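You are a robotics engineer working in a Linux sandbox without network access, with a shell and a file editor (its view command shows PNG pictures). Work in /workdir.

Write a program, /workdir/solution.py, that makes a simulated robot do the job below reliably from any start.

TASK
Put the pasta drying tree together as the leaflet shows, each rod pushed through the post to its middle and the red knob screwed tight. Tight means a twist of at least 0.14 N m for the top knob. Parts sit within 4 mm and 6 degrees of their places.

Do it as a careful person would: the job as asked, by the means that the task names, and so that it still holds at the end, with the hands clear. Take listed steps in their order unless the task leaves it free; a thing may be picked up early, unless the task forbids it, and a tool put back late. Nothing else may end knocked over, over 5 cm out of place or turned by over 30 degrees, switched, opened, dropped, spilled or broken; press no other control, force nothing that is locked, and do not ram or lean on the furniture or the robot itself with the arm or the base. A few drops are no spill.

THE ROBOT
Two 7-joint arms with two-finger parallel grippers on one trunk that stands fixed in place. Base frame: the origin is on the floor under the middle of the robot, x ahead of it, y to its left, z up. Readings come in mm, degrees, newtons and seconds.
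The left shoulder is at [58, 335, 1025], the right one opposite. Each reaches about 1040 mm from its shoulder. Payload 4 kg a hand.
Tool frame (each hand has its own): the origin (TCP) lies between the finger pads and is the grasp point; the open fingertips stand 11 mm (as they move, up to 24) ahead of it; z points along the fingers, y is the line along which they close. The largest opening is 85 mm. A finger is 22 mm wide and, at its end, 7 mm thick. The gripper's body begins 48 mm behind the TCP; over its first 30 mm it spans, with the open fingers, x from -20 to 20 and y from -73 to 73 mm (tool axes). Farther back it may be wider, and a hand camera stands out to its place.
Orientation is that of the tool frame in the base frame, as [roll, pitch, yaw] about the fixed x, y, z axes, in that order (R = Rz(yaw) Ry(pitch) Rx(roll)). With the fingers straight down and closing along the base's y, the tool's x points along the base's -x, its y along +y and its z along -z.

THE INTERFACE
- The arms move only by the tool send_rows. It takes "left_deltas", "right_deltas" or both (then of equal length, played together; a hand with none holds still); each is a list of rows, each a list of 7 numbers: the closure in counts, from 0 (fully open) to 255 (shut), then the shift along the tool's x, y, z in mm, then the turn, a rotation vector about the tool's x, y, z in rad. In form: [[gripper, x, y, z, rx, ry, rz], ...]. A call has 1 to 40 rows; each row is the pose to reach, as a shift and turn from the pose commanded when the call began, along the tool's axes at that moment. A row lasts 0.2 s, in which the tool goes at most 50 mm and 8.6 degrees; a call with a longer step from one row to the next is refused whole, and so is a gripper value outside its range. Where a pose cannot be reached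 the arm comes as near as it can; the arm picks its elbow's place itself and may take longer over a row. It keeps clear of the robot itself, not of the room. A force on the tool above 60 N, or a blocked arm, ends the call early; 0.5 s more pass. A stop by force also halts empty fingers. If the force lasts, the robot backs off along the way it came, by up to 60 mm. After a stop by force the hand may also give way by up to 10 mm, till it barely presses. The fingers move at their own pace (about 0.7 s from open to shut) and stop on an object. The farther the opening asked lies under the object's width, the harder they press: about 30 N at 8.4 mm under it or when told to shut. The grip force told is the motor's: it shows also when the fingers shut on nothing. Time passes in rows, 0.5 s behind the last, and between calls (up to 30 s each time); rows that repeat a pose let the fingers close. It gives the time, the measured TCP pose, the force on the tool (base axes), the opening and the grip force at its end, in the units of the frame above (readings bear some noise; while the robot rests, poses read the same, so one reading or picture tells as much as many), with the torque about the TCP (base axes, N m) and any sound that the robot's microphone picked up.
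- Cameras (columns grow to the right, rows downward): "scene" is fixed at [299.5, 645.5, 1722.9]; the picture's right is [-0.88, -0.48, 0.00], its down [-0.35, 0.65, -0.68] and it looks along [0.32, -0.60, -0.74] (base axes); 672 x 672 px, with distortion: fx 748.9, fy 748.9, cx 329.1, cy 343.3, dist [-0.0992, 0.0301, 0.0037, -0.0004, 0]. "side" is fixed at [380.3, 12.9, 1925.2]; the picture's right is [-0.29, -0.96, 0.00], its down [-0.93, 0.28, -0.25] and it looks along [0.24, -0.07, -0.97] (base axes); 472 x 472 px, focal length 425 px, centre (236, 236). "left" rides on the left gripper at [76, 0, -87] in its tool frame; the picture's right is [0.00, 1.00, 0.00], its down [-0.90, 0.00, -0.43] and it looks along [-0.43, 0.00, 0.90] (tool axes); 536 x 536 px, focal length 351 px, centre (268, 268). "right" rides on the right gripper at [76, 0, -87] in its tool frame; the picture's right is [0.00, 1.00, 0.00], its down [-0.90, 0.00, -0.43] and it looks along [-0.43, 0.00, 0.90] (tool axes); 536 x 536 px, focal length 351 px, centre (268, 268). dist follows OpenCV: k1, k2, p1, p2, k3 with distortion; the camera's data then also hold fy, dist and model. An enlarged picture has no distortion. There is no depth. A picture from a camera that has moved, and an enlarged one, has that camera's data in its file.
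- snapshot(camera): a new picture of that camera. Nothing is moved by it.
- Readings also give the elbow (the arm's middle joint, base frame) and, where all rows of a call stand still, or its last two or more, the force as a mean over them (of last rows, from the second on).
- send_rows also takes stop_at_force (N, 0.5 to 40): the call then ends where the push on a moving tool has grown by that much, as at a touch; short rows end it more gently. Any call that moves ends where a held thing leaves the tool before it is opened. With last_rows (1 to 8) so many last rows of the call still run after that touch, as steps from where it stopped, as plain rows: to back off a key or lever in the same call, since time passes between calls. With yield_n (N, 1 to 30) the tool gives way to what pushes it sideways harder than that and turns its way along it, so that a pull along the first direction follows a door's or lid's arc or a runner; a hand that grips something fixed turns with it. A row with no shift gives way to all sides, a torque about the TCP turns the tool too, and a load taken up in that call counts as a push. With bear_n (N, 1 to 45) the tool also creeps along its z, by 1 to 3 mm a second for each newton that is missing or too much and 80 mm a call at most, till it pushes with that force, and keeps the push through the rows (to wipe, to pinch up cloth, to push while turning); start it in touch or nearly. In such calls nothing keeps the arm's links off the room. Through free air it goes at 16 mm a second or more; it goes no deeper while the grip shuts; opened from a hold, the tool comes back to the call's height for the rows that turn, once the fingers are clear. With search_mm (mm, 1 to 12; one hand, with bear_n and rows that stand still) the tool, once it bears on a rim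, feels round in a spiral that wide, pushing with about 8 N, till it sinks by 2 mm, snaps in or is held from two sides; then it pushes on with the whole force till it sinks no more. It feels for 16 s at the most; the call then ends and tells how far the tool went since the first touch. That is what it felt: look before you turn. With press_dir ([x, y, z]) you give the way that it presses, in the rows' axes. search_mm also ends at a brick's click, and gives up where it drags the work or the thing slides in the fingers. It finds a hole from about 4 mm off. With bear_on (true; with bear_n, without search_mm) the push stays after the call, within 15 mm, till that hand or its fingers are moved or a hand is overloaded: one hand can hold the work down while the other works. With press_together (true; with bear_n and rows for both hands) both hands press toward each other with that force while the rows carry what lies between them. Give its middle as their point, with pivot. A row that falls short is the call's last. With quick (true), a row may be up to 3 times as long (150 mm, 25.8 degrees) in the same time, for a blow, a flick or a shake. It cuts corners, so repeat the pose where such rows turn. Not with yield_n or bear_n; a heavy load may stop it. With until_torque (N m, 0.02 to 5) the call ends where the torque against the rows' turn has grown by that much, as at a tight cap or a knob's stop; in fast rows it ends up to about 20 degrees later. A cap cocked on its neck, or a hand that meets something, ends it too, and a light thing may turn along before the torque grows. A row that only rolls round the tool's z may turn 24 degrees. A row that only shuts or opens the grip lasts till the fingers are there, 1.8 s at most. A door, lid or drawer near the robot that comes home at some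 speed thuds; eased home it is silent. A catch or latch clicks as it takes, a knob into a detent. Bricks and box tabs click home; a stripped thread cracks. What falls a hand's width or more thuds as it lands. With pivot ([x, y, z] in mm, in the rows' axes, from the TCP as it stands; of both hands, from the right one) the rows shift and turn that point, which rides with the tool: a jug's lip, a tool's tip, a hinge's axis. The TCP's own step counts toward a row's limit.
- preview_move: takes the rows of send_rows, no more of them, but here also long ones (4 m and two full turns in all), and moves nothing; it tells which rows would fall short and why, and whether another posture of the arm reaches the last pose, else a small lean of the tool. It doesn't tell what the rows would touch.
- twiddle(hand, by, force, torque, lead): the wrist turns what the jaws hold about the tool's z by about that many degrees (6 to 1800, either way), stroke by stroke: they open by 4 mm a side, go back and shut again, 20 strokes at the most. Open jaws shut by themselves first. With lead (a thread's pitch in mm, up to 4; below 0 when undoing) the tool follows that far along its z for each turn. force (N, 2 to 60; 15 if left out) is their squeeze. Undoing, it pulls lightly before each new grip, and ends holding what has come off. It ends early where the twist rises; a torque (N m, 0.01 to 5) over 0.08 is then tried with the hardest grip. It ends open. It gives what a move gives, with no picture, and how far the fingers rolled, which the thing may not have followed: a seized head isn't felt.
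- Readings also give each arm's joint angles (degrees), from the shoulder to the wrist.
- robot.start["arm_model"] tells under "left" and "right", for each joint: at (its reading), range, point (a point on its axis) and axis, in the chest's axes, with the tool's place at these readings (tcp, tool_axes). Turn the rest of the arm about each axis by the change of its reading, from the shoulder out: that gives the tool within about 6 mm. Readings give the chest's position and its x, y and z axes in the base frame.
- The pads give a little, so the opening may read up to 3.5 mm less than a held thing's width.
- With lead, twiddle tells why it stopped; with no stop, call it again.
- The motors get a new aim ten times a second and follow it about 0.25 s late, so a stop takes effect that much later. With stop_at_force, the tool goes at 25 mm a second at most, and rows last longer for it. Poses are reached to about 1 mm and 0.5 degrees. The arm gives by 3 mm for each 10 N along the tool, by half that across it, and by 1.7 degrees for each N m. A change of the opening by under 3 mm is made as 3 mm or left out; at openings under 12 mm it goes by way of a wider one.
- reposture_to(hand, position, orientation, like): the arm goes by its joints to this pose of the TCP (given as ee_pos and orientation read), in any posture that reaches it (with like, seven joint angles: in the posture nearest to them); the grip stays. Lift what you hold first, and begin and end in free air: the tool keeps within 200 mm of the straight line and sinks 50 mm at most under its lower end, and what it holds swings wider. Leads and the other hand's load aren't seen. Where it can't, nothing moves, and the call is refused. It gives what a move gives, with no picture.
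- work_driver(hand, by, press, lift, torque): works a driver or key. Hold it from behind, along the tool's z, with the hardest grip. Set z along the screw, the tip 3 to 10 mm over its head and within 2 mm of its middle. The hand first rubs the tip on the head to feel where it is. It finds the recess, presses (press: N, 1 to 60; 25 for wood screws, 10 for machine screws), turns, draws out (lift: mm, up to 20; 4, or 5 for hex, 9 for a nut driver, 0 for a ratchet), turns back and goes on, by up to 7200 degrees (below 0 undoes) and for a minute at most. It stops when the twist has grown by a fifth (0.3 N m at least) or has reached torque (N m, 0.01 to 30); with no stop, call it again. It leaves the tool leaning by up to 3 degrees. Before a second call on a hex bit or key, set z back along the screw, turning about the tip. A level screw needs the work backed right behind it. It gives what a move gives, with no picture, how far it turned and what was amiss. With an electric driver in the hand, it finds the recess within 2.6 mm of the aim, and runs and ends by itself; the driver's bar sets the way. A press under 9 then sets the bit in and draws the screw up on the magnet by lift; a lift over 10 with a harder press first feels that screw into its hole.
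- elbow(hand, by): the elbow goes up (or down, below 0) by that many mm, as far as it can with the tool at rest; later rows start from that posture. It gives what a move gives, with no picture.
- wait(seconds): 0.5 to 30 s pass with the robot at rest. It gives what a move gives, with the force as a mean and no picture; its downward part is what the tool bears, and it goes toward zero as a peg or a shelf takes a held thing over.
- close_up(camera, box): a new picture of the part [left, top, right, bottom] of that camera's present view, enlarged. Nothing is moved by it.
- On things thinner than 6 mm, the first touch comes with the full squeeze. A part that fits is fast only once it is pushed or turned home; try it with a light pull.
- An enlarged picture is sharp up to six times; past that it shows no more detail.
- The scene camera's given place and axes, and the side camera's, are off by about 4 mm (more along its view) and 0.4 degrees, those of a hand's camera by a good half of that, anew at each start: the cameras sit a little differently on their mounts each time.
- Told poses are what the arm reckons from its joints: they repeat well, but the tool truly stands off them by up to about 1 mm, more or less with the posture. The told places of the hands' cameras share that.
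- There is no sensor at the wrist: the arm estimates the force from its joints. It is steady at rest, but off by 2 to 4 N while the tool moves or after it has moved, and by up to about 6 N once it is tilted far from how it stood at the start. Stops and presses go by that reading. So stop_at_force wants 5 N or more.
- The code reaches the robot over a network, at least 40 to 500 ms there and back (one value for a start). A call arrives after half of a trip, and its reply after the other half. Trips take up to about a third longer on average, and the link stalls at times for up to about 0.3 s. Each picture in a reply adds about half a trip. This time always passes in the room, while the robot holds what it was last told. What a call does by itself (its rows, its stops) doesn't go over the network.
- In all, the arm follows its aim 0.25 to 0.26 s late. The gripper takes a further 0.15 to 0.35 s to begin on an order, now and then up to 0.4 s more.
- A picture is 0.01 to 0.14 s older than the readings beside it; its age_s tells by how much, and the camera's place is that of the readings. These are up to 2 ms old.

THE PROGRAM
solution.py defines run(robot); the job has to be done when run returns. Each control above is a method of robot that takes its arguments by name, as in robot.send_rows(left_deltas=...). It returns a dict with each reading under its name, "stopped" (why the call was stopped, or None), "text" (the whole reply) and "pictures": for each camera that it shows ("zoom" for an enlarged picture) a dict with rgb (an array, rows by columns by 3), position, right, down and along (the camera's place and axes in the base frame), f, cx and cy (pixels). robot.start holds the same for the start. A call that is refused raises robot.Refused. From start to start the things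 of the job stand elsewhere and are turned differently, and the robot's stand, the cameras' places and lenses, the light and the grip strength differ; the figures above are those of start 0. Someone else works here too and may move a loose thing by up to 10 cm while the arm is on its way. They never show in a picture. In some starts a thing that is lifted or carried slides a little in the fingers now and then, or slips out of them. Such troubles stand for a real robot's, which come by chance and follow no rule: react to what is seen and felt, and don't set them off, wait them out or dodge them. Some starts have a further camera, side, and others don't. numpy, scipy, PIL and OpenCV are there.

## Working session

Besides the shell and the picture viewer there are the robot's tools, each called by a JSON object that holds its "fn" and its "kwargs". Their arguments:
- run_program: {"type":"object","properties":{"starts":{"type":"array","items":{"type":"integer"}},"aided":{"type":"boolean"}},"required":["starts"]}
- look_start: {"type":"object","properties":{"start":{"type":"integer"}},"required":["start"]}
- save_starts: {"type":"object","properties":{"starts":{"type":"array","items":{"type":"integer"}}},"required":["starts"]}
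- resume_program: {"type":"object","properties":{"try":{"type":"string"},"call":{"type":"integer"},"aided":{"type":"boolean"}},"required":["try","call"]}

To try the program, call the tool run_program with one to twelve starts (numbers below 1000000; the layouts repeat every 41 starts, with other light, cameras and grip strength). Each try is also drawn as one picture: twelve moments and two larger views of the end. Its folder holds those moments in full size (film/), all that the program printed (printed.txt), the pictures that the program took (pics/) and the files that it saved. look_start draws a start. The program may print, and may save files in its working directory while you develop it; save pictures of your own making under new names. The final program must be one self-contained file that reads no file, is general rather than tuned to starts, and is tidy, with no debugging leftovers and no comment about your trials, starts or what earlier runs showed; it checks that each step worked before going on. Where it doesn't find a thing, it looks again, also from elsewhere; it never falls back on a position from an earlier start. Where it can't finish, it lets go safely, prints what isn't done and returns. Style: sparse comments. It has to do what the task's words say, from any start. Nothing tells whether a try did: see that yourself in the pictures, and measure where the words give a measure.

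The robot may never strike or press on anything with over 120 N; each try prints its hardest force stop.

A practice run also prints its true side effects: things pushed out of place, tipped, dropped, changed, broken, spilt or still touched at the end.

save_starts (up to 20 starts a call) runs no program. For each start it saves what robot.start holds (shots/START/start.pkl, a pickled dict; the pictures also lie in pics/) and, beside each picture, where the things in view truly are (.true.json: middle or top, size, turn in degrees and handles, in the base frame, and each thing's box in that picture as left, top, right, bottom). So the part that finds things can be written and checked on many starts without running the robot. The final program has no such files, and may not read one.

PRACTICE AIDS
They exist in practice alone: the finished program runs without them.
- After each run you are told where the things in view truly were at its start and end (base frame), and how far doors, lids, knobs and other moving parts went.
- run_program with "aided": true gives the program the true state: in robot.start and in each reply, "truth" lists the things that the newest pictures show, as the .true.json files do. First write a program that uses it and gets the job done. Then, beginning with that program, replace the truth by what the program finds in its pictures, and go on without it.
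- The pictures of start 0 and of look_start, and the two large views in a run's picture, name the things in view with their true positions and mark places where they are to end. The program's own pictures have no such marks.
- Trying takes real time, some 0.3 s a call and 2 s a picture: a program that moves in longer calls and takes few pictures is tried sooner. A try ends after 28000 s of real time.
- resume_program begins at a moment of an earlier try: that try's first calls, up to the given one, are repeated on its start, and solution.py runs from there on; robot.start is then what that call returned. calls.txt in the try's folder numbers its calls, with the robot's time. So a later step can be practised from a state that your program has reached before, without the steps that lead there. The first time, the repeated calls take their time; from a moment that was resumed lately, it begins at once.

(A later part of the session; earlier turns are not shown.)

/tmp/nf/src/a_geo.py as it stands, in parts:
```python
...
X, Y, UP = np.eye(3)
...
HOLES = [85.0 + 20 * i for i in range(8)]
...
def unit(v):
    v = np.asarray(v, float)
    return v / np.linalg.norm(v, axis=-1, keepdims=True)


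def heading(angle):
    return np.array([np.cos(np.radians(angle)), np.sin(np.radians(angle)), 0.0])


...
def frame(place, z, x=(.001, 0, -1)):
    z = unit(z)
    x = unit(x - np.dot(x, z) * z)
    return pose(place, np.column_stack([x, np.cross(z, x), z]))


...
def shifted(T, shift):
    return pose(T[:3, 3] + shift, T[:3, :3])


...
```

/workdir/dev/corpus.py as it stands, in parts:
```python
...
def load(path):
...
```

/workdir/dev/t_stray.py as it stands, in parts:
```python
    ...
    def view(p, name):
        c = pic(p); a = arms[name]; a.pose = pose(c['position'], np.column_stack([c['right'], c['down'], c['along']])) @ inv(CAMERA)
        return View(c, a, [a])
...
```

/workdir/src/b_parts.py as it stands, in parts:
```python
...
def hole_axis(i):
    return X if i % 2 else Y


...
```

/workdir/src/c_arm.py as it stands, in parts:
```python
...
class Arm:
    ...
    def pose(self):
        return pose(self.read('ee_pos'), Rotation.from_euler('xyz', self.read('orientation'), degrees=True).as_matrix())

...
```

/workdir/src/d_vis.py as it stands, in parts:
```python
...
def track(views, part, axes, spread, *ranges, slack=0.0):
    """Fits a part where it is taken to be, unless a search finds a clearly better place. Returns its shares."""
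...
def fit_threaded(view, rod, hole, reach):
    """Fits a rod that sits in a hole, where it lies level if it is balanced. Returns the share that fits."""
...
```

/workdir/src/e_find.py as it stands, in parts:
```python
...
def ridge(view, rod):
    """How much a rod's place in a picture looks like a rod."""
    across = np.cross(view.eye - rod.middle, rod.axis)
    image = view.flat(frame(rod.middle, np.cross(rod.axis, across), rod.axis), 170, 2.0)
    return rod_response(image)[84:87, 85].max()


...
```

View /tmp/a.png

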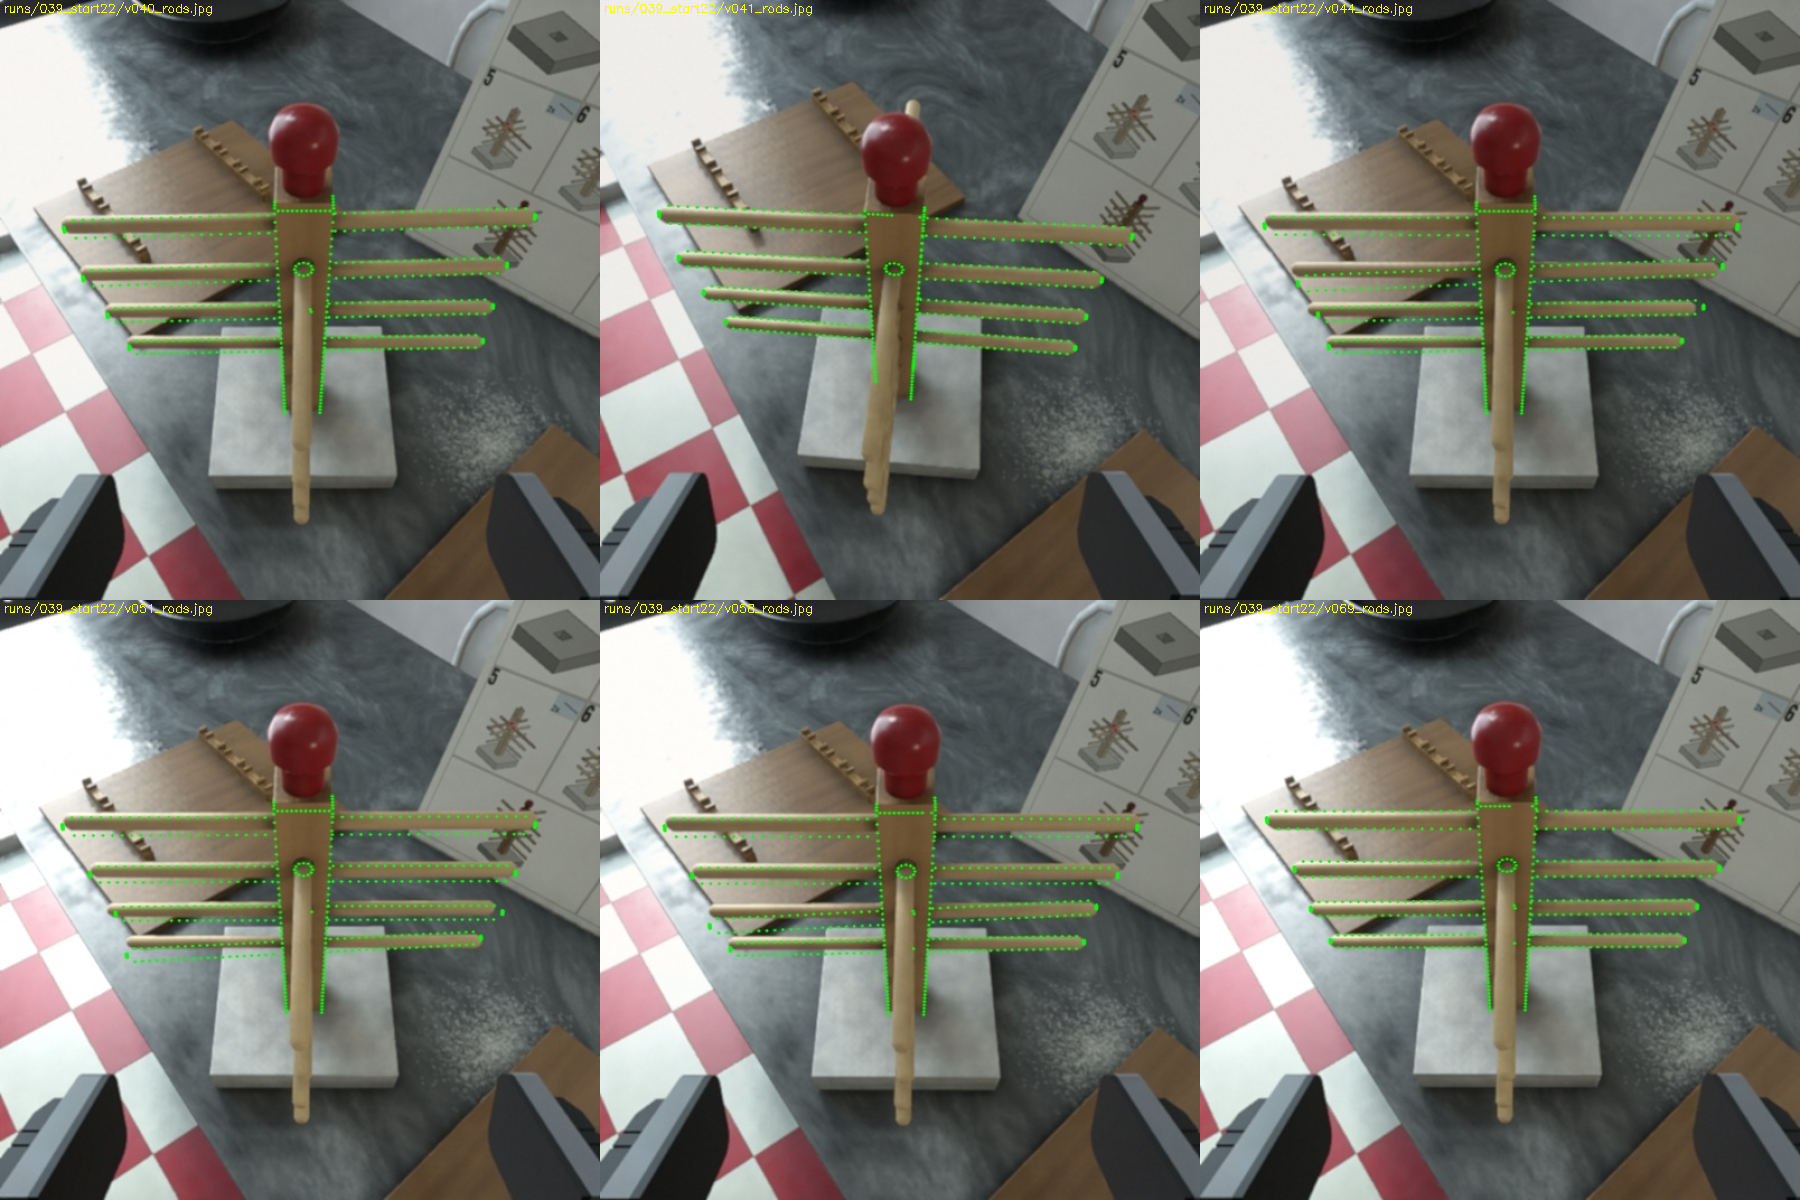

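```bash
cd /workdir/dev && cat corpus.py && cat > t_insp.py <<'P'
from corpus import *
files = sorted(sum((glob.glob(f'/workdir/runs/{p}*/d*_rods.pkl') for p in sys.argv[1:]), []))
def hole(post, i): return post.pose @ frame(HOLES[i] * UP, hole_axis(i))
rng = np.random.default_rng(0); R = {0: [], 1: []}
for f in files:
    d = load(f); post = d['parts'][0]; view = d['views'][0] if d['views'] else None
    tp = d['truth'].get('drilled post')
    if not view or not tp or tp[0]['tilt']: continue
    P0 = shifted(post.pose, heading(rng.uniform(0, 360)) * (0 if '039' in f else 3))
    for deep in (0, 1):
        post.pose = P0; facing = frame(post.pose[:3, 3], UP, view.eye - post.middle)
        s = track([view], post, facing, (1.5, 1.5, .5, .3, .3, .4), (1, 12, .7), *[(0, 5, 1)] * deep)[0]
        for i, rod in zip(d['idx'], d['parts'][1:]):
            H = hole(post, i)
            ts = [np.array(t['centre']) for t in d['truth'].get('drying rod', []) if abs(t['centre'][2] - H[2, 3]) < 3]
            if not ts: continue
            true = (ts[0] - tp[0]['centre']) * [1, 1, 0] @ H[:3, 2]
            if abs(true) > 12: continue
            rod.pose = H; q = fit_threaded(view, rod, H, 30)
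            R[deep].append(((rod.middle - H[:3, 3]) @ H[:3, 2] - true, q, q + ridge(view, rod), np.degrees(np.arcsin(unit(view.eye - H[:3, 3])[2])), np.linalg.norm((post.middle - tp[0]['centre'])[:2])))
for deep, r in R.items():
    r = np.array(r)
    for m in (r[:, 3] < 35, r[:, 3] >= 35):
        if m.any(): print(deep, m.sum(), f'rms {np.sqrt((r[m, 0] ** 2).mean()):.2f} max {abs(r[m, 0]).max():.1f} share<.7 {(r[m, 1] < .7).sum()} missing {(r[m, 2] < .9).sum()} post err {r[m, 4].mean():.1f} {r[m, 4].max():.1f}')
P
(timeout 500 python3 t_insp.py 039 > /tmp/i1.txt & timeout 500 python3 t_insp.py 032 037 > /tmp/i2.txt; wait); cat /tmp/i1.txt; echo; cat /tmp/i2.txt
```

```text
from off import *
import pickle
class Thing: pass
def load(path):
    d = pickle.load(open(path, 'rb'))
    parts = [globals()[k](T) for k, _, T in d['parts']]
    ids = {i: p for (_, i, _), p in zip(d['parts'], parts)}
    vs = []
    for l in d['views']:
        v = View.__new__(View); v.rgb = cv2.imdecode(l['png'], 1).astype(np.float32); v.size = len(v.rgb); v.lens = l['lens']
        v.arm = FA(l['name']); v.tool = l['tool']; v.seat = inv(l['tool']) @ l['camera']; v.slopes = {}
        v.screens = [(ids.get(i, n), b) for n, i, b in l['screens']]; vs.append(v)
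    d['views'], d['parts'], d['path'] = vs, parts, path[14:]
    return d
def rod_cases(pattern='024_*'):
    out = []
    for f in sorted(glob.glob(f'/workdir/runs/{pattern}/d*_*.pkl')):
        d = load(f); v = d['views'][0]
        for k, rod in enumerate(d['parts']):
            if not isinstance(rod, Rod): continue
            guess = Rod(d['prior'] if 'prior' in d else rod.pose)
            ts = [np.array(t['centre']) for t in d['truth'].get('drying rod', [])]
            ts = [t for t in ts if np.linalg.norm(np.cross(t - guess.middle, guess.axis)) < 8]
            if not ts: continue
            rod.pose = along(guess.pose, (ts[0] - guess.middle) @ guess.axis)
            sweep([v], rod, rod.pose, (0, 4, .5), (4, 2, .25))
            out.append((d['path'], v, rod, 'prior' in d))
    return out
def strip_of(v, rod, L=200, A=10):
    run = np.arange(-L, L + 1); line = rod.middle + run[:, None] * rod.axis
    across = np.arange(-A, A + 1)[:, None, None] * unit(np.cross(v.eye - rod.middle, rod.axis))
    return cv2.remap(v.rgb, v.project(line + across).astype(np.float32), None, cv2.INTER_LINEAR), v.sees(rod, line)
if __name__ == '__main__':
    cs = rod_cases(); print(len(cs)); rows = []
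    for path, v, rod, held in cs[::3][:32]:
        s, seen = strip_of(v, rod); s = s.astype(np.uint8)[..., ::-1].copy(); s[0, ~seen] = (255, 0, 0); s[:2, [60, 340]] = (0, 255, 0)
        s = cv2.resize(s, None, fx=2, fy=2); cv2.putText(s, path[4:-4], (0, 10), 0, .35, (0, 255, 255)); rows.append(np.pad(s, ((0, 3), (0, 6), (0, 0))))
    rows += [0 * rows[0]] * (len(rows) % 2)
    cv2.imwrite('/tmp/a.png', np.hstack([np.vstack(rows[:len(rows) // 2]), np.vstack(rows[len(rows) // 2:])]))
0 88 rms 1.01 max 3.9 share<.7 21 missing 0 post err 1.5 2.6
1 88 rms 0.94 max 3.9 share<.7 11 missing 0 post err 1.9 4.3

0 55 rms 0.88 max 3.8 share<.7 0 missing 0 post err 1.2 2.3
0 168 rms 0.46 max 1.1 share<.7 1 missing 1 post err 1.3 4.3
1 55 rms 0.88 max 3.8 share<.7 0 missing 0 post err 1.2 2.3
1 168 rms 0.46 max 1.1 share<.7 1 missing 1 post err 1.3 3.4
```

```bash
cd /workdir && ls && wc -l src/* && cat dev/build.sh && cat src/g_job.py
```

```text
dev
pics
runs
shots
solution.py
src
src_bak_030
src_bak_037
start0
  183 src/a_geo.py
  196 src/b_parts.py
  201 src/c_arm.py
  258 src/d_vis.py
  242 src/e_find.py
  311 src/f_scene.py
  610 src/g_job.py
 2001 total
#!/bin/bash
cd /workdir
python3 - "$@" <<'P'
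import glob,sys
s='\n\n'.join(open(f).read() for f in sorted(glob.glob('src/[a-z]_*.py')))
for extra in sys.argv[1:]: s+=open(f'dev/{extra}.py').read()
compile(s,'solution.py','exec'); open('solution.py','w').write(s); print(len(s.split('\n')),'lines')
P
# ---------------------------------------------------------------- the job

ENTRY = ROD_HALF + POST_HALF
CENTRED = (2.2, 2.5, 2.8, 2.8)
DIP = 0.016
TIGHT = 0.15


class Job(Scene):
    def __init__(self, robot):
        super().__init__(robot)
        self.standing = False
        self.offsets, self.finished = [], 0

    def hole(self, i):
        return self.post.pose @ frame(HOLES[i] * UP, hole_axis(i))

    def bore(self, i, rod, way):
        """Where a rod ends that goes this way through a hole. It dips a little, so the post's play can't jam it."""
        hole = self.hole(i)
        axis = hole[:3, 2] * np.sign(hole[:3, 2] @ rod.axis)
        return frame(hole[:3, 3] + .3 * UP, axis - DIP * np.sign(axis @ way) * UP, rod.pose[:3, 0])

    def seat(self):
        return shifted(self.foot.pose, -SOCKET_DEPTH * UP)

    def top(self):
        return apply(self.post.pose if self.standing else self.seat(), POST_LENGTH * UP)

    def straighten(self):
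        """Takes the post to stand upright in the foot, with its rods in it."""
        self.post.pose = self.seat()
        for i, rod in enumerate(self.fitted):
            rod.pose = along(self.hole(i), self.offsets[i])

    def follow_post(self):
        self.foot.pose = squared_up(pose(np.r_[self.post.pose[:2, 3], self.foot.middle[2]], self.post.pose[:3, :3]),
                                    self.post.pose)

    def knob_is_on(self):
        return bool(self.standing and self.knob and tilt(self.knob.pose) < 15
                    and np.linalg.norm(self.knob.pose[:3, 3] - self.top() - 4 * UP) < 9)

    def nearer_arm(self, place):
        return min(self.arms, key=lambda arm: np.linalg.norm(place - arm.shoulder))

    # Looking round

    def pictures(self, sights):
        views = []
        for arm, place, course, elevation, distance in sights:
            try:
                self.watch(arm, np.array([place]), course, elevation, distance, self.parts() + self.boards)
                views.append(self.look(arm, things=[self.post] + self.fitted if self.standing else []))
            except NoWay:
                continue
        return views

    def lookouts(self):
        """Rounds of views: over each board, then round the foot, then far out."""
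        centre = self.foot.middle if self.foot else np.array([700, 0, TABLE + FOOT_HEIGHT])
        places = [centre + 260 * arm.side * Y for arm in self.arms]
        if len(self.boards) == 2:
            places = sorted((.85 * board.middle + .15 * centre + 20 * UP for board in self.boards), key=lambda p: -p[1])
        yield [(arm, place, course * arm.side, elevation, 490) for arm, place in zip(self.arms, places)
               for course, elevation in ((0, 72), (-50, 57))]
        yield [(arm, centre + 60 * arm.side * Y, course * arm.side, elevation, 440) for arm in self.arms
               for course, elevation in ((-70, 50), (-20, 60))]
        yield [(arm, place + 280 * arm.side * Y + 40 * X, course * arm.side, 58, 520)
               for arm, place in zip(self.arms, places) for course in (35, -5)]

    def prepare(self):
        """Finds the foot and the boards, and sets both cameras right by the foot."""
        views = []
        for sights in self.lookouts():
            views += self.pictures(sights)
            self.foot = find_foot(views)
            if self.foot:
                break
        else:
            raise Trouble("the foot isn't to be seen")
        self.boards = find_boards(views, self.foot)
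        behind = max([self.foot.middle[0] + 200] + [board.corners()[:, 0].max() + 20 for board in self.boards])
        leaflet = block(pose(self.foot.middle * Y), (behind, -330, 0), (behind + 300, 330, TABLE + 290))
        self.unseen = self.unseen[:1] + [leaflet]
        for arm in self.arms:
            views = []
            for course, elevation, distance, roll in ((-65, 48, 320, 0), (-25, 68, 320, -80), (-15, 55, 270, 0)):
                self.watch(arm, self.foot.corners()[1::2], course * arm.side, elevation, distance, [self.foot],
                           roll=roll * arm.side)
                views.append(self.look(arm, self.foot.corners(), []))
            calibrate(views, self.foot)
        self.survey()
        self.unseen = [leaflet]

    def survey(self, rounds=1):
        """Finds anew where everything is, from more and more sides while something is missing."""
        views = []
        for n, sights in enumerate(self.lookouts(), 1):
            views += self.pictures(sights)
            if n >= rounds and len(views) > 1 and self.identify(views):
                return

    def identify(self, views):
        if not shown_twice(refit(views, self.foot, 6, 3), .55):
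            foot = find_foot(views)
            if not foot:
                return False
            self.foot.pose = squared_up(foot.pose, self.foot.pose)
        boards = find_boards(views, self.foot)
        self.boards = boards if len(boards) >= len(self.boards) else self.boards
        if self.standing:
            self.straighten()
            if self.finished < 8:
                self.notice_rod()
        elif not self.notice_post(views):
            self.post = find_post(views)
        wanted = 8 - len(self.fitted)
        heights = [TABLE + 29] + [TABLE + 100] * (len(views) > 4 and self.standing)
        self.loose = find_rods(views, self.fitted, heights)[:wanted] if wanted else []
        for part in self.loose + [self.post] * bool(self.post and not self.standing):
            part.settle()
        self.locate_knob(views)
        return self.post and self.knob and len(self.loose) == wanted

    def notice_post(self, views):
        """Whether the post stands in the foot, and which way round."""
        fits = []
        for quarter in (0, 90):
            post = Post(nudged(self.seat(), (0, 0, 0, 0, 0, quarter)))
            for view in views:
                view.screens = [(thing, box) for thing, box in view.screens if thing is not self.post]
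            sweep(views, post, post.pose, (0, 4, 1), (1, 4, 1), (2, 6, 1))
            shares = polish(views, (post, post.pose, (1.5, 1.5, 2, .5, .5, 1)), slack=1)[0]
            if np.sort(shares)[-min(len(views), 2)] > .55 and abs(post.pose[2, 3] - self.seat()[2, 3]) < 3.5:
                fits.append((shares.sum(), post))
        if fits:
            self.post, self.standing = max(fits, key=lambda fit: fit[0])[1], True
            self.follow_post()
            self.straighten()
        return self.standing

    def notice_rod(self):
        """Looks from the side whether a rod was left in the next hole."""
        i = self.finished
        if len(self.fitted) == i:
            self.fitted.append(Rod(self.hole(i)))
            self.offsets.append(0.0)
        try:
            self.review_rods([i], int(ENTRY))
        except Missing:
            del self.fitted[i], self.offsets[i]

    def locate_knob(self, views):
        spots = [place for place in red_spots(views)
                 if place[2] < TABLE + 75 or np.linalg.norm((place - self.foot.middle)[:2]) < 150]
        if self.knob_is_on() or self.knob and any(np.linalg.norm(place - self.knob.middle) < 9 for place in spots):
            return
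        self.knob, tried = None, []
        for place in spots:
            if len(tried) < 3 and not self.knob and all(np.linalg.norm(place - old) > 25 for old in tried):
                tried.append(place)
                self.knob = self.examine_knob(place)
        if not self.knob and self.finished == 8:
            arm = self.nearer_arm(self.top())
            self.watch(arm, self.around_top(), -70 * arm.side, 14, 300, [self.post] + self.fitted)
            with suppress(Missing):
                self.knob_gap(arm)

    def examine_knob(self, place):
        points = Knob(pose(place - Knob.centre * UP)).corners()
        near, views = self.nearer_arm(place), []
        for arm, swing in ((near, 45), (near, -45), (near, 0), (self.other(near), 0)):
            try:
                self.watch(arm, points, bearing(place - arm.shoulder) + swing, 38, 270, self.boards)
            except NoWay:
                continue
            views.append(self.look(arm, points))
            knob = orient_knob(views, place) if len(views) > 2 else None
            if knob:
                knob.settle()
                return knob
        return None

    # Handling

    def plan_for(self, kind, spots, leads, extra=(), side=0):
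        """A plan for a part of this kind, best from one side. One that can't be taken as it lies is laid out anew."""
        for _ in range(4):
            parts = [part for part in [self.post, self.knob] + self.loose if isinstance(part, kind)]
            if not parts:
                raise Trouble(f'no {kind.name} is to be seen')
            handy = [part for part in parts if side * (part.middle - self.foot.middle)[1] > 0]
            plan = handy and self.choose(handy, spots, leads, extra) or self.choose(parts, spots, leads, extra)
            if plan:
                return plan
            if not (any(self.lay_out(part, spots, leads, extra) for part in parts) or kind is Knob and self.fetch_knob()):
                break
        raise Trouble(f"the {kind.name} can't be taken the right way")

    def rests(self, part):
        """Frames in which a part can rest in a free place on a board."""
        things = [box for board in self.boards for box in board.blocks()[1:]]
        things += [box for thing in self.parts() if thing is not part for box in thing.blocks()]
        knob = isinstance(part, Knob)
        places = []
        for board, x, y in itertools.product(self.boards, (-110, -50, 0, 110) if knob else (0,), (-95, -80, 0, 80)):
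            place, way = apply(board.pose, (x, y, 0)), board.pose[:3, 0] * np.sign(board.pose[0, 0])
            room = clearance([frame(place + part.width / 2 * UP - part.centre * way, way)],
                             skin(part.blocks(pose())), things)[0]
            if room > 12:
                places.append((min(room, 40) + min(np.linalg.norm(place - self.foot.middle), 200) - place[0] / 3,
                               place, way))
        places = sorted(places, key=lambda place: -place[0])[:2]
        if knob:
            yield from (pose(place) for _, place, _ in places)
        swings = (180, 150, -150, 120, -120, 0, 30, -30) if knob else (0,)
        for (_, place, way), swing in itertools.product(places, swings):
            axis = turn(UP, swing) @ way
            yield frame(place + part.width / 2 * UP - part.centre * axis, axis)

    def lay_out(self, part, spots, leads, extra):
        """Moves a part to where it can be taken the right way."""
        options, place = [], part.pose
        for rest in list(self.rests(part)):
            part.pose = rest
            sequel = self.choose([part], spots, leads, extra)
            part.pose = place
            plan = sequel and self.choose([part], [rest], [40 * UP])
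            if plan:
                options.append(plan._replace(cost=plan.cost + sequel.cost))
            if plan and plan.cost < -30:
                break
        if not options:
            return False
        plan = min(options, key=lambda option: option.cost)
        self.bring(plan)
        self.set_down(plan.arm, plan.place)
        self.knob = None if part is self.knob else self.knob
        self.survey()
        return True

    def fetch_knob(self):
        """Takes the knob out of a corner any way round, and puts it down in the open."""
        lump = self.knob = Lump(self.knob)
        try:
            rests = [shifted(rest, KNOB_RADIUS * UP) for rest in self.rests(lump) if tilt(rest) < 1]
            plan = self.choose([lump], rests, [40 * UP] * len(rests))
            if not plan:
                return False
            self.bring(plan)
            self.set_down(plan.arm, plan.place)
        finally:
            self.knob = None
        self.survey()
        return True

    def attend(self, plan, points, elevation, distance, skip):
        """Has the other hand's camera watch from the side."""
        helper, across = self.other(plan.arm), plan.place[:3, 1]
        course = bearing(across * np.sign(across @ (points.mean(0) - helper.shoulder)))
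        self.watch(helper, points, course, elevation, distance, skip, placed(plan.place, plan.arm.hand()))

    def gauge(self, arm, base, points):
        """Measures the held part and what it goes into together, through both cameras."""
        part = arm.held
        if base is self.post:
            self.straighten()
        views = [self.look(self.other(arm), points), self.look(arm, points)]
        shares = fit_held(views, base, part, arm.pose)
        if shares.min() < .55:
            raise Trouble(f"the {(base, part)[shares.argmin()].name} isn't where it should be")
        arm.grip = inv(arm.pose) @ part.pose
        if base is self.post:
            self.follow_post()

    def dither(self, misses):
        """A small sideways shift, so that a repeated miss isn't repeated exactly."""
        return heading(self.rng.uniform(0, 360)) * 1.2 * (misses > 1)

    def unmoved(self, arm, points):
        """Whether the post and the rod in the hand still show where they are taken to be."""
        view = self.look(self.other(arm), points)
        return all(polish([view], (part, pose(part.middle), (1, 1, 1, .5, .5, .5)))[0, 0] > .55
                   for part in (self.post, arm.held))

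    def inspect(self, arm, points):
        """A picture of the standing tree, with the post fitted to it."""
        self.straighten()
        view = self.look(arm, points)
        facing = frame(self.post.pose[:3, 3], UP, view.eye - self.post.middle)
        if track([view], self.post, facing, (1.5, 1.5, .5, .3, .3, .4), (1, 12, .7))[0] < .4:
            raise Trouble("the post isn't where it should be")
        self.follow_post()
        return view

    # The steps

    def ready_knob(self):
        """Sees to it that the knob can still be taken, right way up, once the rods stand over it."""
        half = ROD_HALF / np.sqrt(2) + 15
        diagonal = nudged(self.seat(), (0, 0, 0, 0, 0, 45))
        crown = block(diagonal, (-half, -half, HOLES[0] - 20), (half, half, HOLES[-1] + 10))
        if not self.knob_is_on():
            self.plan_for(Knob, [pose(self.top() + 7 * UP)], [35 * UP], [crown])

    def stand_post(self):
        if self.standing:
            return
        plan = self.plan_for(Post, [self.seat()], [(SOCKET_DEPTH + 35) * UP])
        arm, post = plan.arm, plan.part
        self.bring(plan)
        points = np.vstack([self.foot.corners()[1::2], apply(post.pose, [0 * UP, 90 * UP])])
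        self.attend(plan, points, 32, 320, [self.foot, post])
        for attempt in range(5):
            self.gauge(arm, self.foot, points)
            seat = shifted(squared_up(self.seat(), post.pose), self.dither(attempt - 1))
            above = arm.carrying(shifted(seat, (SOCKET_DEPTH + 4) * UP))
            arm.go(above, step=10)
            if attempt:
                arm.feel(arm.carrying(shifted(seat, -3 * UP)), 8, 2)
                if post.pose[2, 3] < seat[2, 3] + 3:
                    break
                arm.go(above, step=10)
        else:
            raise Trouble("the post doesn't go into the foot")
        self.release(arm)
        if not self.notice_post([self.look(self.other(arm), post.corners(), [self.foot])]):
            raise Trouble("the post doesn't stand in the foot")

    def thread_rod(self, i):
        self.straighten()
        ways = Rod(self.hole(i)).frames()
        side = np.sign(wrap(bearing(self.foot.middle) - bearing(ways[0][:3, 2]), 180))
        plan = self.plan_for(Rod, ways, [-(ENTRY + 30) * way[:3, 2] for way in ways], side=side)
        arm, rod = plan.arm, plan.part
        self.bring(plan)
        heights = np.clip(HOLES[i] + np.array([-50, 50]), 30, POST_LENGTH)
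        near_hole = apply(self.post.pose, list(itertools.product(*[(-POST_HALF, POST_HALF)] * 2, heights)))
        route = [apply(T, [-ROD_HALF * UP, ROD_HALF * UP]) for T in (rod.pose, rod.pose, plan.place @ plan.grip)]
        self.attend(plan, np.vstack([near_hole[::3], *route]), 22, 380, [self.post, rod])
        for attempt in range(8):
            self.gauge(arm, self.post, np.vstack([near_hole, apply(rod.pose, [-175 * UP, 175 * UP])]))
            bore = self.bore(i, rod, rod.axis) @ pose(self.dither(attempt))
            lead, mouth, inside = (arm.carrying(along(bore, depth - ENTRY)) for depth in (-30, -5, 14))
            if (np.array(apart(arm.goal, lead)) > (7, 3)).any():
                arm.go(lead, step=10)
                continue
            if not (arm.feel(mouth, 7, 5) or arm.feel(inside, 6, 2)) and self.unmoved(
                    arm, np.vstack([near_hole, rod.corners()])):
                break
            arm.go(lead, step=10)
        else:
            raise Trouble(f"rod {i + 1} doesn't go into the post")
        self.loose.remove(rod)
        self.fitted.append(rod)
        self.offsets.append(0.0)
        arm.source = None
        pads = apply(inv(arm.grip), 12 * UP)[2]
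        arm.feel(shifted(inside, (ENTRY - 14 - max(pads + 36, 0)) * bore[:3, 2]), 7, 5)
        self.offsets[i] = self.offset(i)
        self.release(arm)
        self.measure_rods(self.other(arm), [i])

    def offset(self, i):
        hole = self.hole(i)
        return (self.fitted[i].middle - hole[:3, 3]) @ hole[:3, 2]

    def span(self, indices):
        return np.vstack([apply(self.hole(i), (self.offsets[i] + np.array([[-165], [165]])) * UP) for i in indices])

    def measure_rods(self, arm, indices, reach=30):
        view = self.inspect(arm, self.span(indices))
        for i in indices:
            rod, hole = self.fitted[i], self.hole(i)
            rod.pose = along(hole, self.offsets[i])
            if fit_threaded(view, rod, hole, reach) + ridge(view, rod) < .9:
                raise Missing(f"rod {i + 1} isn't to be seen in the post")
            self.offsets[i] = self.offset(i)

    def review_rods(self, indices, reach=30):
        """Measures parallel rods from across and above them: from two places, and from a third if those disagree."""
        across = np.cross(self.hole(indices[0])[:3, 2], UP)
        course, readings = bearing(across * np.sign(across[0])), []
        arm = self.arms[int(course > 0)]
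        for swing in (0, 5, -5):
            self.watch(arm, self.span(indices), course + swing, 48 + swing, 370, [self.post] + self.fitted)
            self.measure_rods(arm, indices, reach)
            readings.append(list(self.offsets))
            if swing and np.ptp(readings, axis=0).max() < 1.5:
                break
        self.offsets = np.median(readings, axis=0).tolist()
        self.straighten()

    def shift_rod(self, i):
        """Slides a fitted rod toward its middle."""
        self.straighten()
        rod, plans = self.fitted[i], []
        shift = self.hole(i)[:3, 3] - rod.middle
        for way, hold, arm in itertools.product(rod.frames(), Rod.pushes, self.arms):
            ways = self.usable(arm, hold, rod.opening, [way], [shift], self.obstacles(rod), range(-90, 91, 15), 1)
            plans += [Plan(cost, arm, rod, hold, rod.opening, grip, tool, shifted(tool, shift), shift)
                      for cost, grip, tool, _ in ways]
        if not plans:
            raise Trouble(f"rod {i + 1} can't be reached")
        plan = min(plans, key=lambda plan: plan.cost - plan.hold.height / 10)
        arm = plan.arm
        arm.opening = rod.opening
        self.travel(arm, along(plan.pick, -STANDOFF), plan.pick, plan.place)
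        self.close_on(arm, rod, plan.pick)
        arm.source = None
        bore = self.bore(i, rod, shift)
        arm.go(arm.carrying(along(bore, -shift @ bore[:3, 2])))
        arm.feel(arm.carrying(bore), 7, 3)
        self.offsets[i] = self.offset(i)
        self.release(arm)

    def fit_rod(self, i):
        if len(self.fitted) == i:
            self.thread_rod(i)
        for attempt in range(6):
            if attempt or CENTRED[-1] <= abs(self.offsets[i]) < POST_HALF:
                self.review_rods([i])
            if abs(self.offsets[i]) < CENTRED[-1]:
                self.finished = i + 1
                return
            self.shift_rod(i)
        raise Trouble(f"rod {i + 1} can't be brought to its middle")

    def check_rods(self):
        for allowed in CENTRED:
            for first in (0, 1):
                self.review_rods(range(first, 8, 2))
            astray = np.flatnonzero(np.abs(self.offsets) > allowed)
            if not len(astray):
                return
            for i in astray:
                self.shift_rod(i)
        raise Trouble("the rods don't all stay at their middles")

    def around_top(self):
        return self.top() + list(itertools.product((-22, 22), (-22, 22), (-35, 70)))

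    def place_knob(self):
        self.straighten()
        self.post.riders = self.fitted[-2:]
        plan = self.plan_for(Knob, [pose(self.top() + 7 * UP)], [35 * UP])
        arm, knob = plan.arm, plan.part
        self.bring(plan)
        self.attend(plan, self.around_top(), 14, 270, [self.post, knob] + self.fitted)
        for attempt in range(5):
            self.gauge(arm, self.post, self.around_top())
            seat = frame(self.top() + self.dither(attempt - 1), self.post.axis, knob.pose[:3, 0])
            above = arm.carrying(along(seat, STUD + 4))
            arm.go(above, step=10)
            if attempt:
                arm.feel(arm.carrying(along(seat, 5)), 5, 1)
                if knob.pose[2, 3] < seat[2, 3] + STUD - 2.5:
                    break
                arm.go(above, step=10)
        else:
            raise Trouble("the knob doesn't go onto the stud")
        self.release(arm)
        self.knob_gap(self.other(arm))

    def knob_gap(self, arm):
        """How far the knob stands over the post."""
        view = self.inspect(arm, self.around_top())
        self.knob = self.knob or Knob(pose())
        self.knob.pose = frame(self.top() + 4 * UP, self.post.axis)
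        sweep([view], self.knob, self.knob.pose, (2, 10, .5))
        if polish([view], (self.knob, self.knob.pose, (.4, .4, 3, 2, 2, 0)))[0, 0] < .5 or not self.knob_is_on():
            self.knob = None
            raise Missing("the knob isn't on the stud")
        return (self.knob.pose[:3, 3] - self.top()) @ self.post.axis

    def widest_stroke(self):
        """The arm that can turn the knob farthest in one go, and the courses between which it can."""
        hand, blocks, strokes = skin(hand_blocks(Knob.opening)), self.obstacles(self.knob), []
        courses = np.arange(120, -121, -10)
        for arm, hold in itertools.product(self.arms, Knob.holds[:2]):
            tools = [pose(self.top()) @ gripping(hold, course) for course in courses]
            leads = [shifted(along(T, -STANDOFF), STUD * UP) for T in tools]
            comfort = np.array(list(map(arm.comfort, tools, leads))) * (clearance(tools, hand, blocks) > 3)
            for a, b in itertools.combinations(range(len(courses)), 2):
                if b - a < 11 and comfort[a:b + 1].min() > 5:
                    ease = min(comfort[a:b + 1].min(), 25) - abs(courses[[a, b]].mean() + 25 * arm.side) / 5
                    merit = courses[a] - courses[b] + ease + hold.pitch - 100 * arm.shuns(leads[a])
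                    strokes.append((merit, arm, hold, courses[a], courses[b]))
        if not strokes:
            raise Trouble("the knob can't be turned")
        return max(strokes, key=lambda stroke: stroke[0])[1:]

    def foot_turned(self, arm):
        """Whether the foot has gone round with the knob."""
        before = self.foot.pose
        view = self.look(arm, self.foot.corners())
        seen = track([view], self.foot, before, (1, 1, .3, 0, 0, 1), (5, 14, .5), slack=1)[0] > .6
        if not seen or twist_between(before, self.foot.pose)[5] > -3:
            self.foot.pose = before
            return False
        self.straighten()
        return True

    def screw_knob(self):
        """Runs the knob down in strokes, then turns on in short steps till the twist stays up."""
        arm, hold, first, last = self.widest_stroke()
        helper, courses = self.other(arm), np.linspace(first, last, 10)

        def tool(course):
            return pose(self.top() + gap * UP) @ gripping(hold, course)

        def turn_to(course, step, **options):
            now = first + wrap(bearing(arm.goal[:3, 2]) - first)
            stops = [tool(c) for c in np.linspace(now, course, int(abs(course - now) / step) + 2)[1:]]
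            return arm.play(between(arm.goal, stops, 20, 8.4), **options)

        def twists():
            for course in courses[1:]:
                if turn_to(course, 4):
                    raise Trouble('the hand was stopped while it turned the knob')
                yield arm.read('ft_torque')[2]

        def holds_up(twist):
            # The readings are rough: the weaker they are, the more of them have to bear the twist out.
            felt.append(twist - idle)
            return self.foot_turned(helper) or sum(felt[-4:]) > 12 * TIGHT or sum(felt[-36:]) > 36 * TIGHT
        gap = 4
        swept = [box for course in courses[::3] for box in placed(tool(course), hand_blocks(Knob.opening))]
        self.watch(helper, self.around_top(), last - 50 if arm.side < 0 else first + 50, 14, 300,
                   [self.post, self.knob] + self.fitted, swept)
        gap = self.knob_gap(helper)
        arm.opening = Knob.opening
        self.travel(arm, along(tool(first), -STANDOFF), *map(tool, courses))
        arm.go(along(tool(first), -35))
        arm.exit = along(arm.goal, 35 - STANDOFF)
        if arm.feel(tool(first), 8):
            raise Trouble('the hand met something on its way to the knob')
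        idle, advance, felt = np.mean(list(twists())), THREAD * (first - last) / 360, []
        strokes = int(gap / advance)
        for n in range(2 * strokes + 8):
            turn_to(first, 8)
            arm.exit = along(arm.goal, -STANDOFF)
            arm.jaws(0)
            if not arm.grips(self.knob):
                raise Trouble("the knob isn't between the fingers")
            nearly_down = gap < (2 if n > strokes else .8)
            tight = nearly_down and any(map(holds_up, twists()))
            stopped = not nearly_down and turn_to(last, 7, until_torque=.45)
            arm.jaws(Knob.opening - 4)
            arm.exit = along(arm.goal, -STANDOFF)
            gap = self.knob_gap(helper) if stopped or n % 4 == 0 or gap < 1.5 else gap - advance
            if tight:
                return self.leave(arm)
        raise Trouble("the knob doesn't come tight")

    def fit_knob(self):
        if not self.knob_is_on():
            self.place_knob()
        self.screw_knob()

    def clear_hands(self):
        for arm in self.arms:
            self.travel(arm, arm.rest)

    def let_go(self):
        """Puts down what a hand still holds and takes the hands out of the work."""
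        for arm in self.arms:
            part = arm.held
            if part and not arm.grips(part):
                arm.held = None
                self.knob = None if part is self.knob else self.knob
                self.loose = [rod for rod in self.loose if rod is not part]
            if arm.held and arm.source is not None:
                self.leave(arm)
                self.travel(arm, shifted(arm.source @ inv(arm.grip), 40 * UP))
                self.set_down(arm, arm.source @ inv(arm.grip))
            elif arm.held:
                self.release(arm)
            elif arm.opening == 0:
                arm.jaws((part or Knob).opening)
            self.leave(arm)


def run(robot):
    job = Job(robot)
    steps = [('find the parts', job.prepare), ('get the knob ready', job.ready_knob),
             ('stand the post', job.stand_post), *[(f'fit rod {i + 1}', partial(job.fit_rod, i)) for i in range(8)],
             ('screw the knob on', job.fit_knob), ('check the rods', job.check_rods),
             ('clear the hands', job.clear_hands)]
    for n, (name, step) in enumerate(steps):
        for attempt in range(7):
            try:
                if attempt:
                    job.let_go()
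                if attempt and n:
                    job.survey(1 + attempt // 3)
                step()
                break
            except (Trouble, robot.Refused) as trouble:
                print(f'{name}: {trouble}')
        else:
            try:
                job.let_go()
                job.clear_hands()
            except (Trouble, robot.Refused) as trouble:
                print(trouble)
            print('Not done:', ', '.join(name for name, _ in steps[n:]))
            return
    print('The tree is put together.')
```

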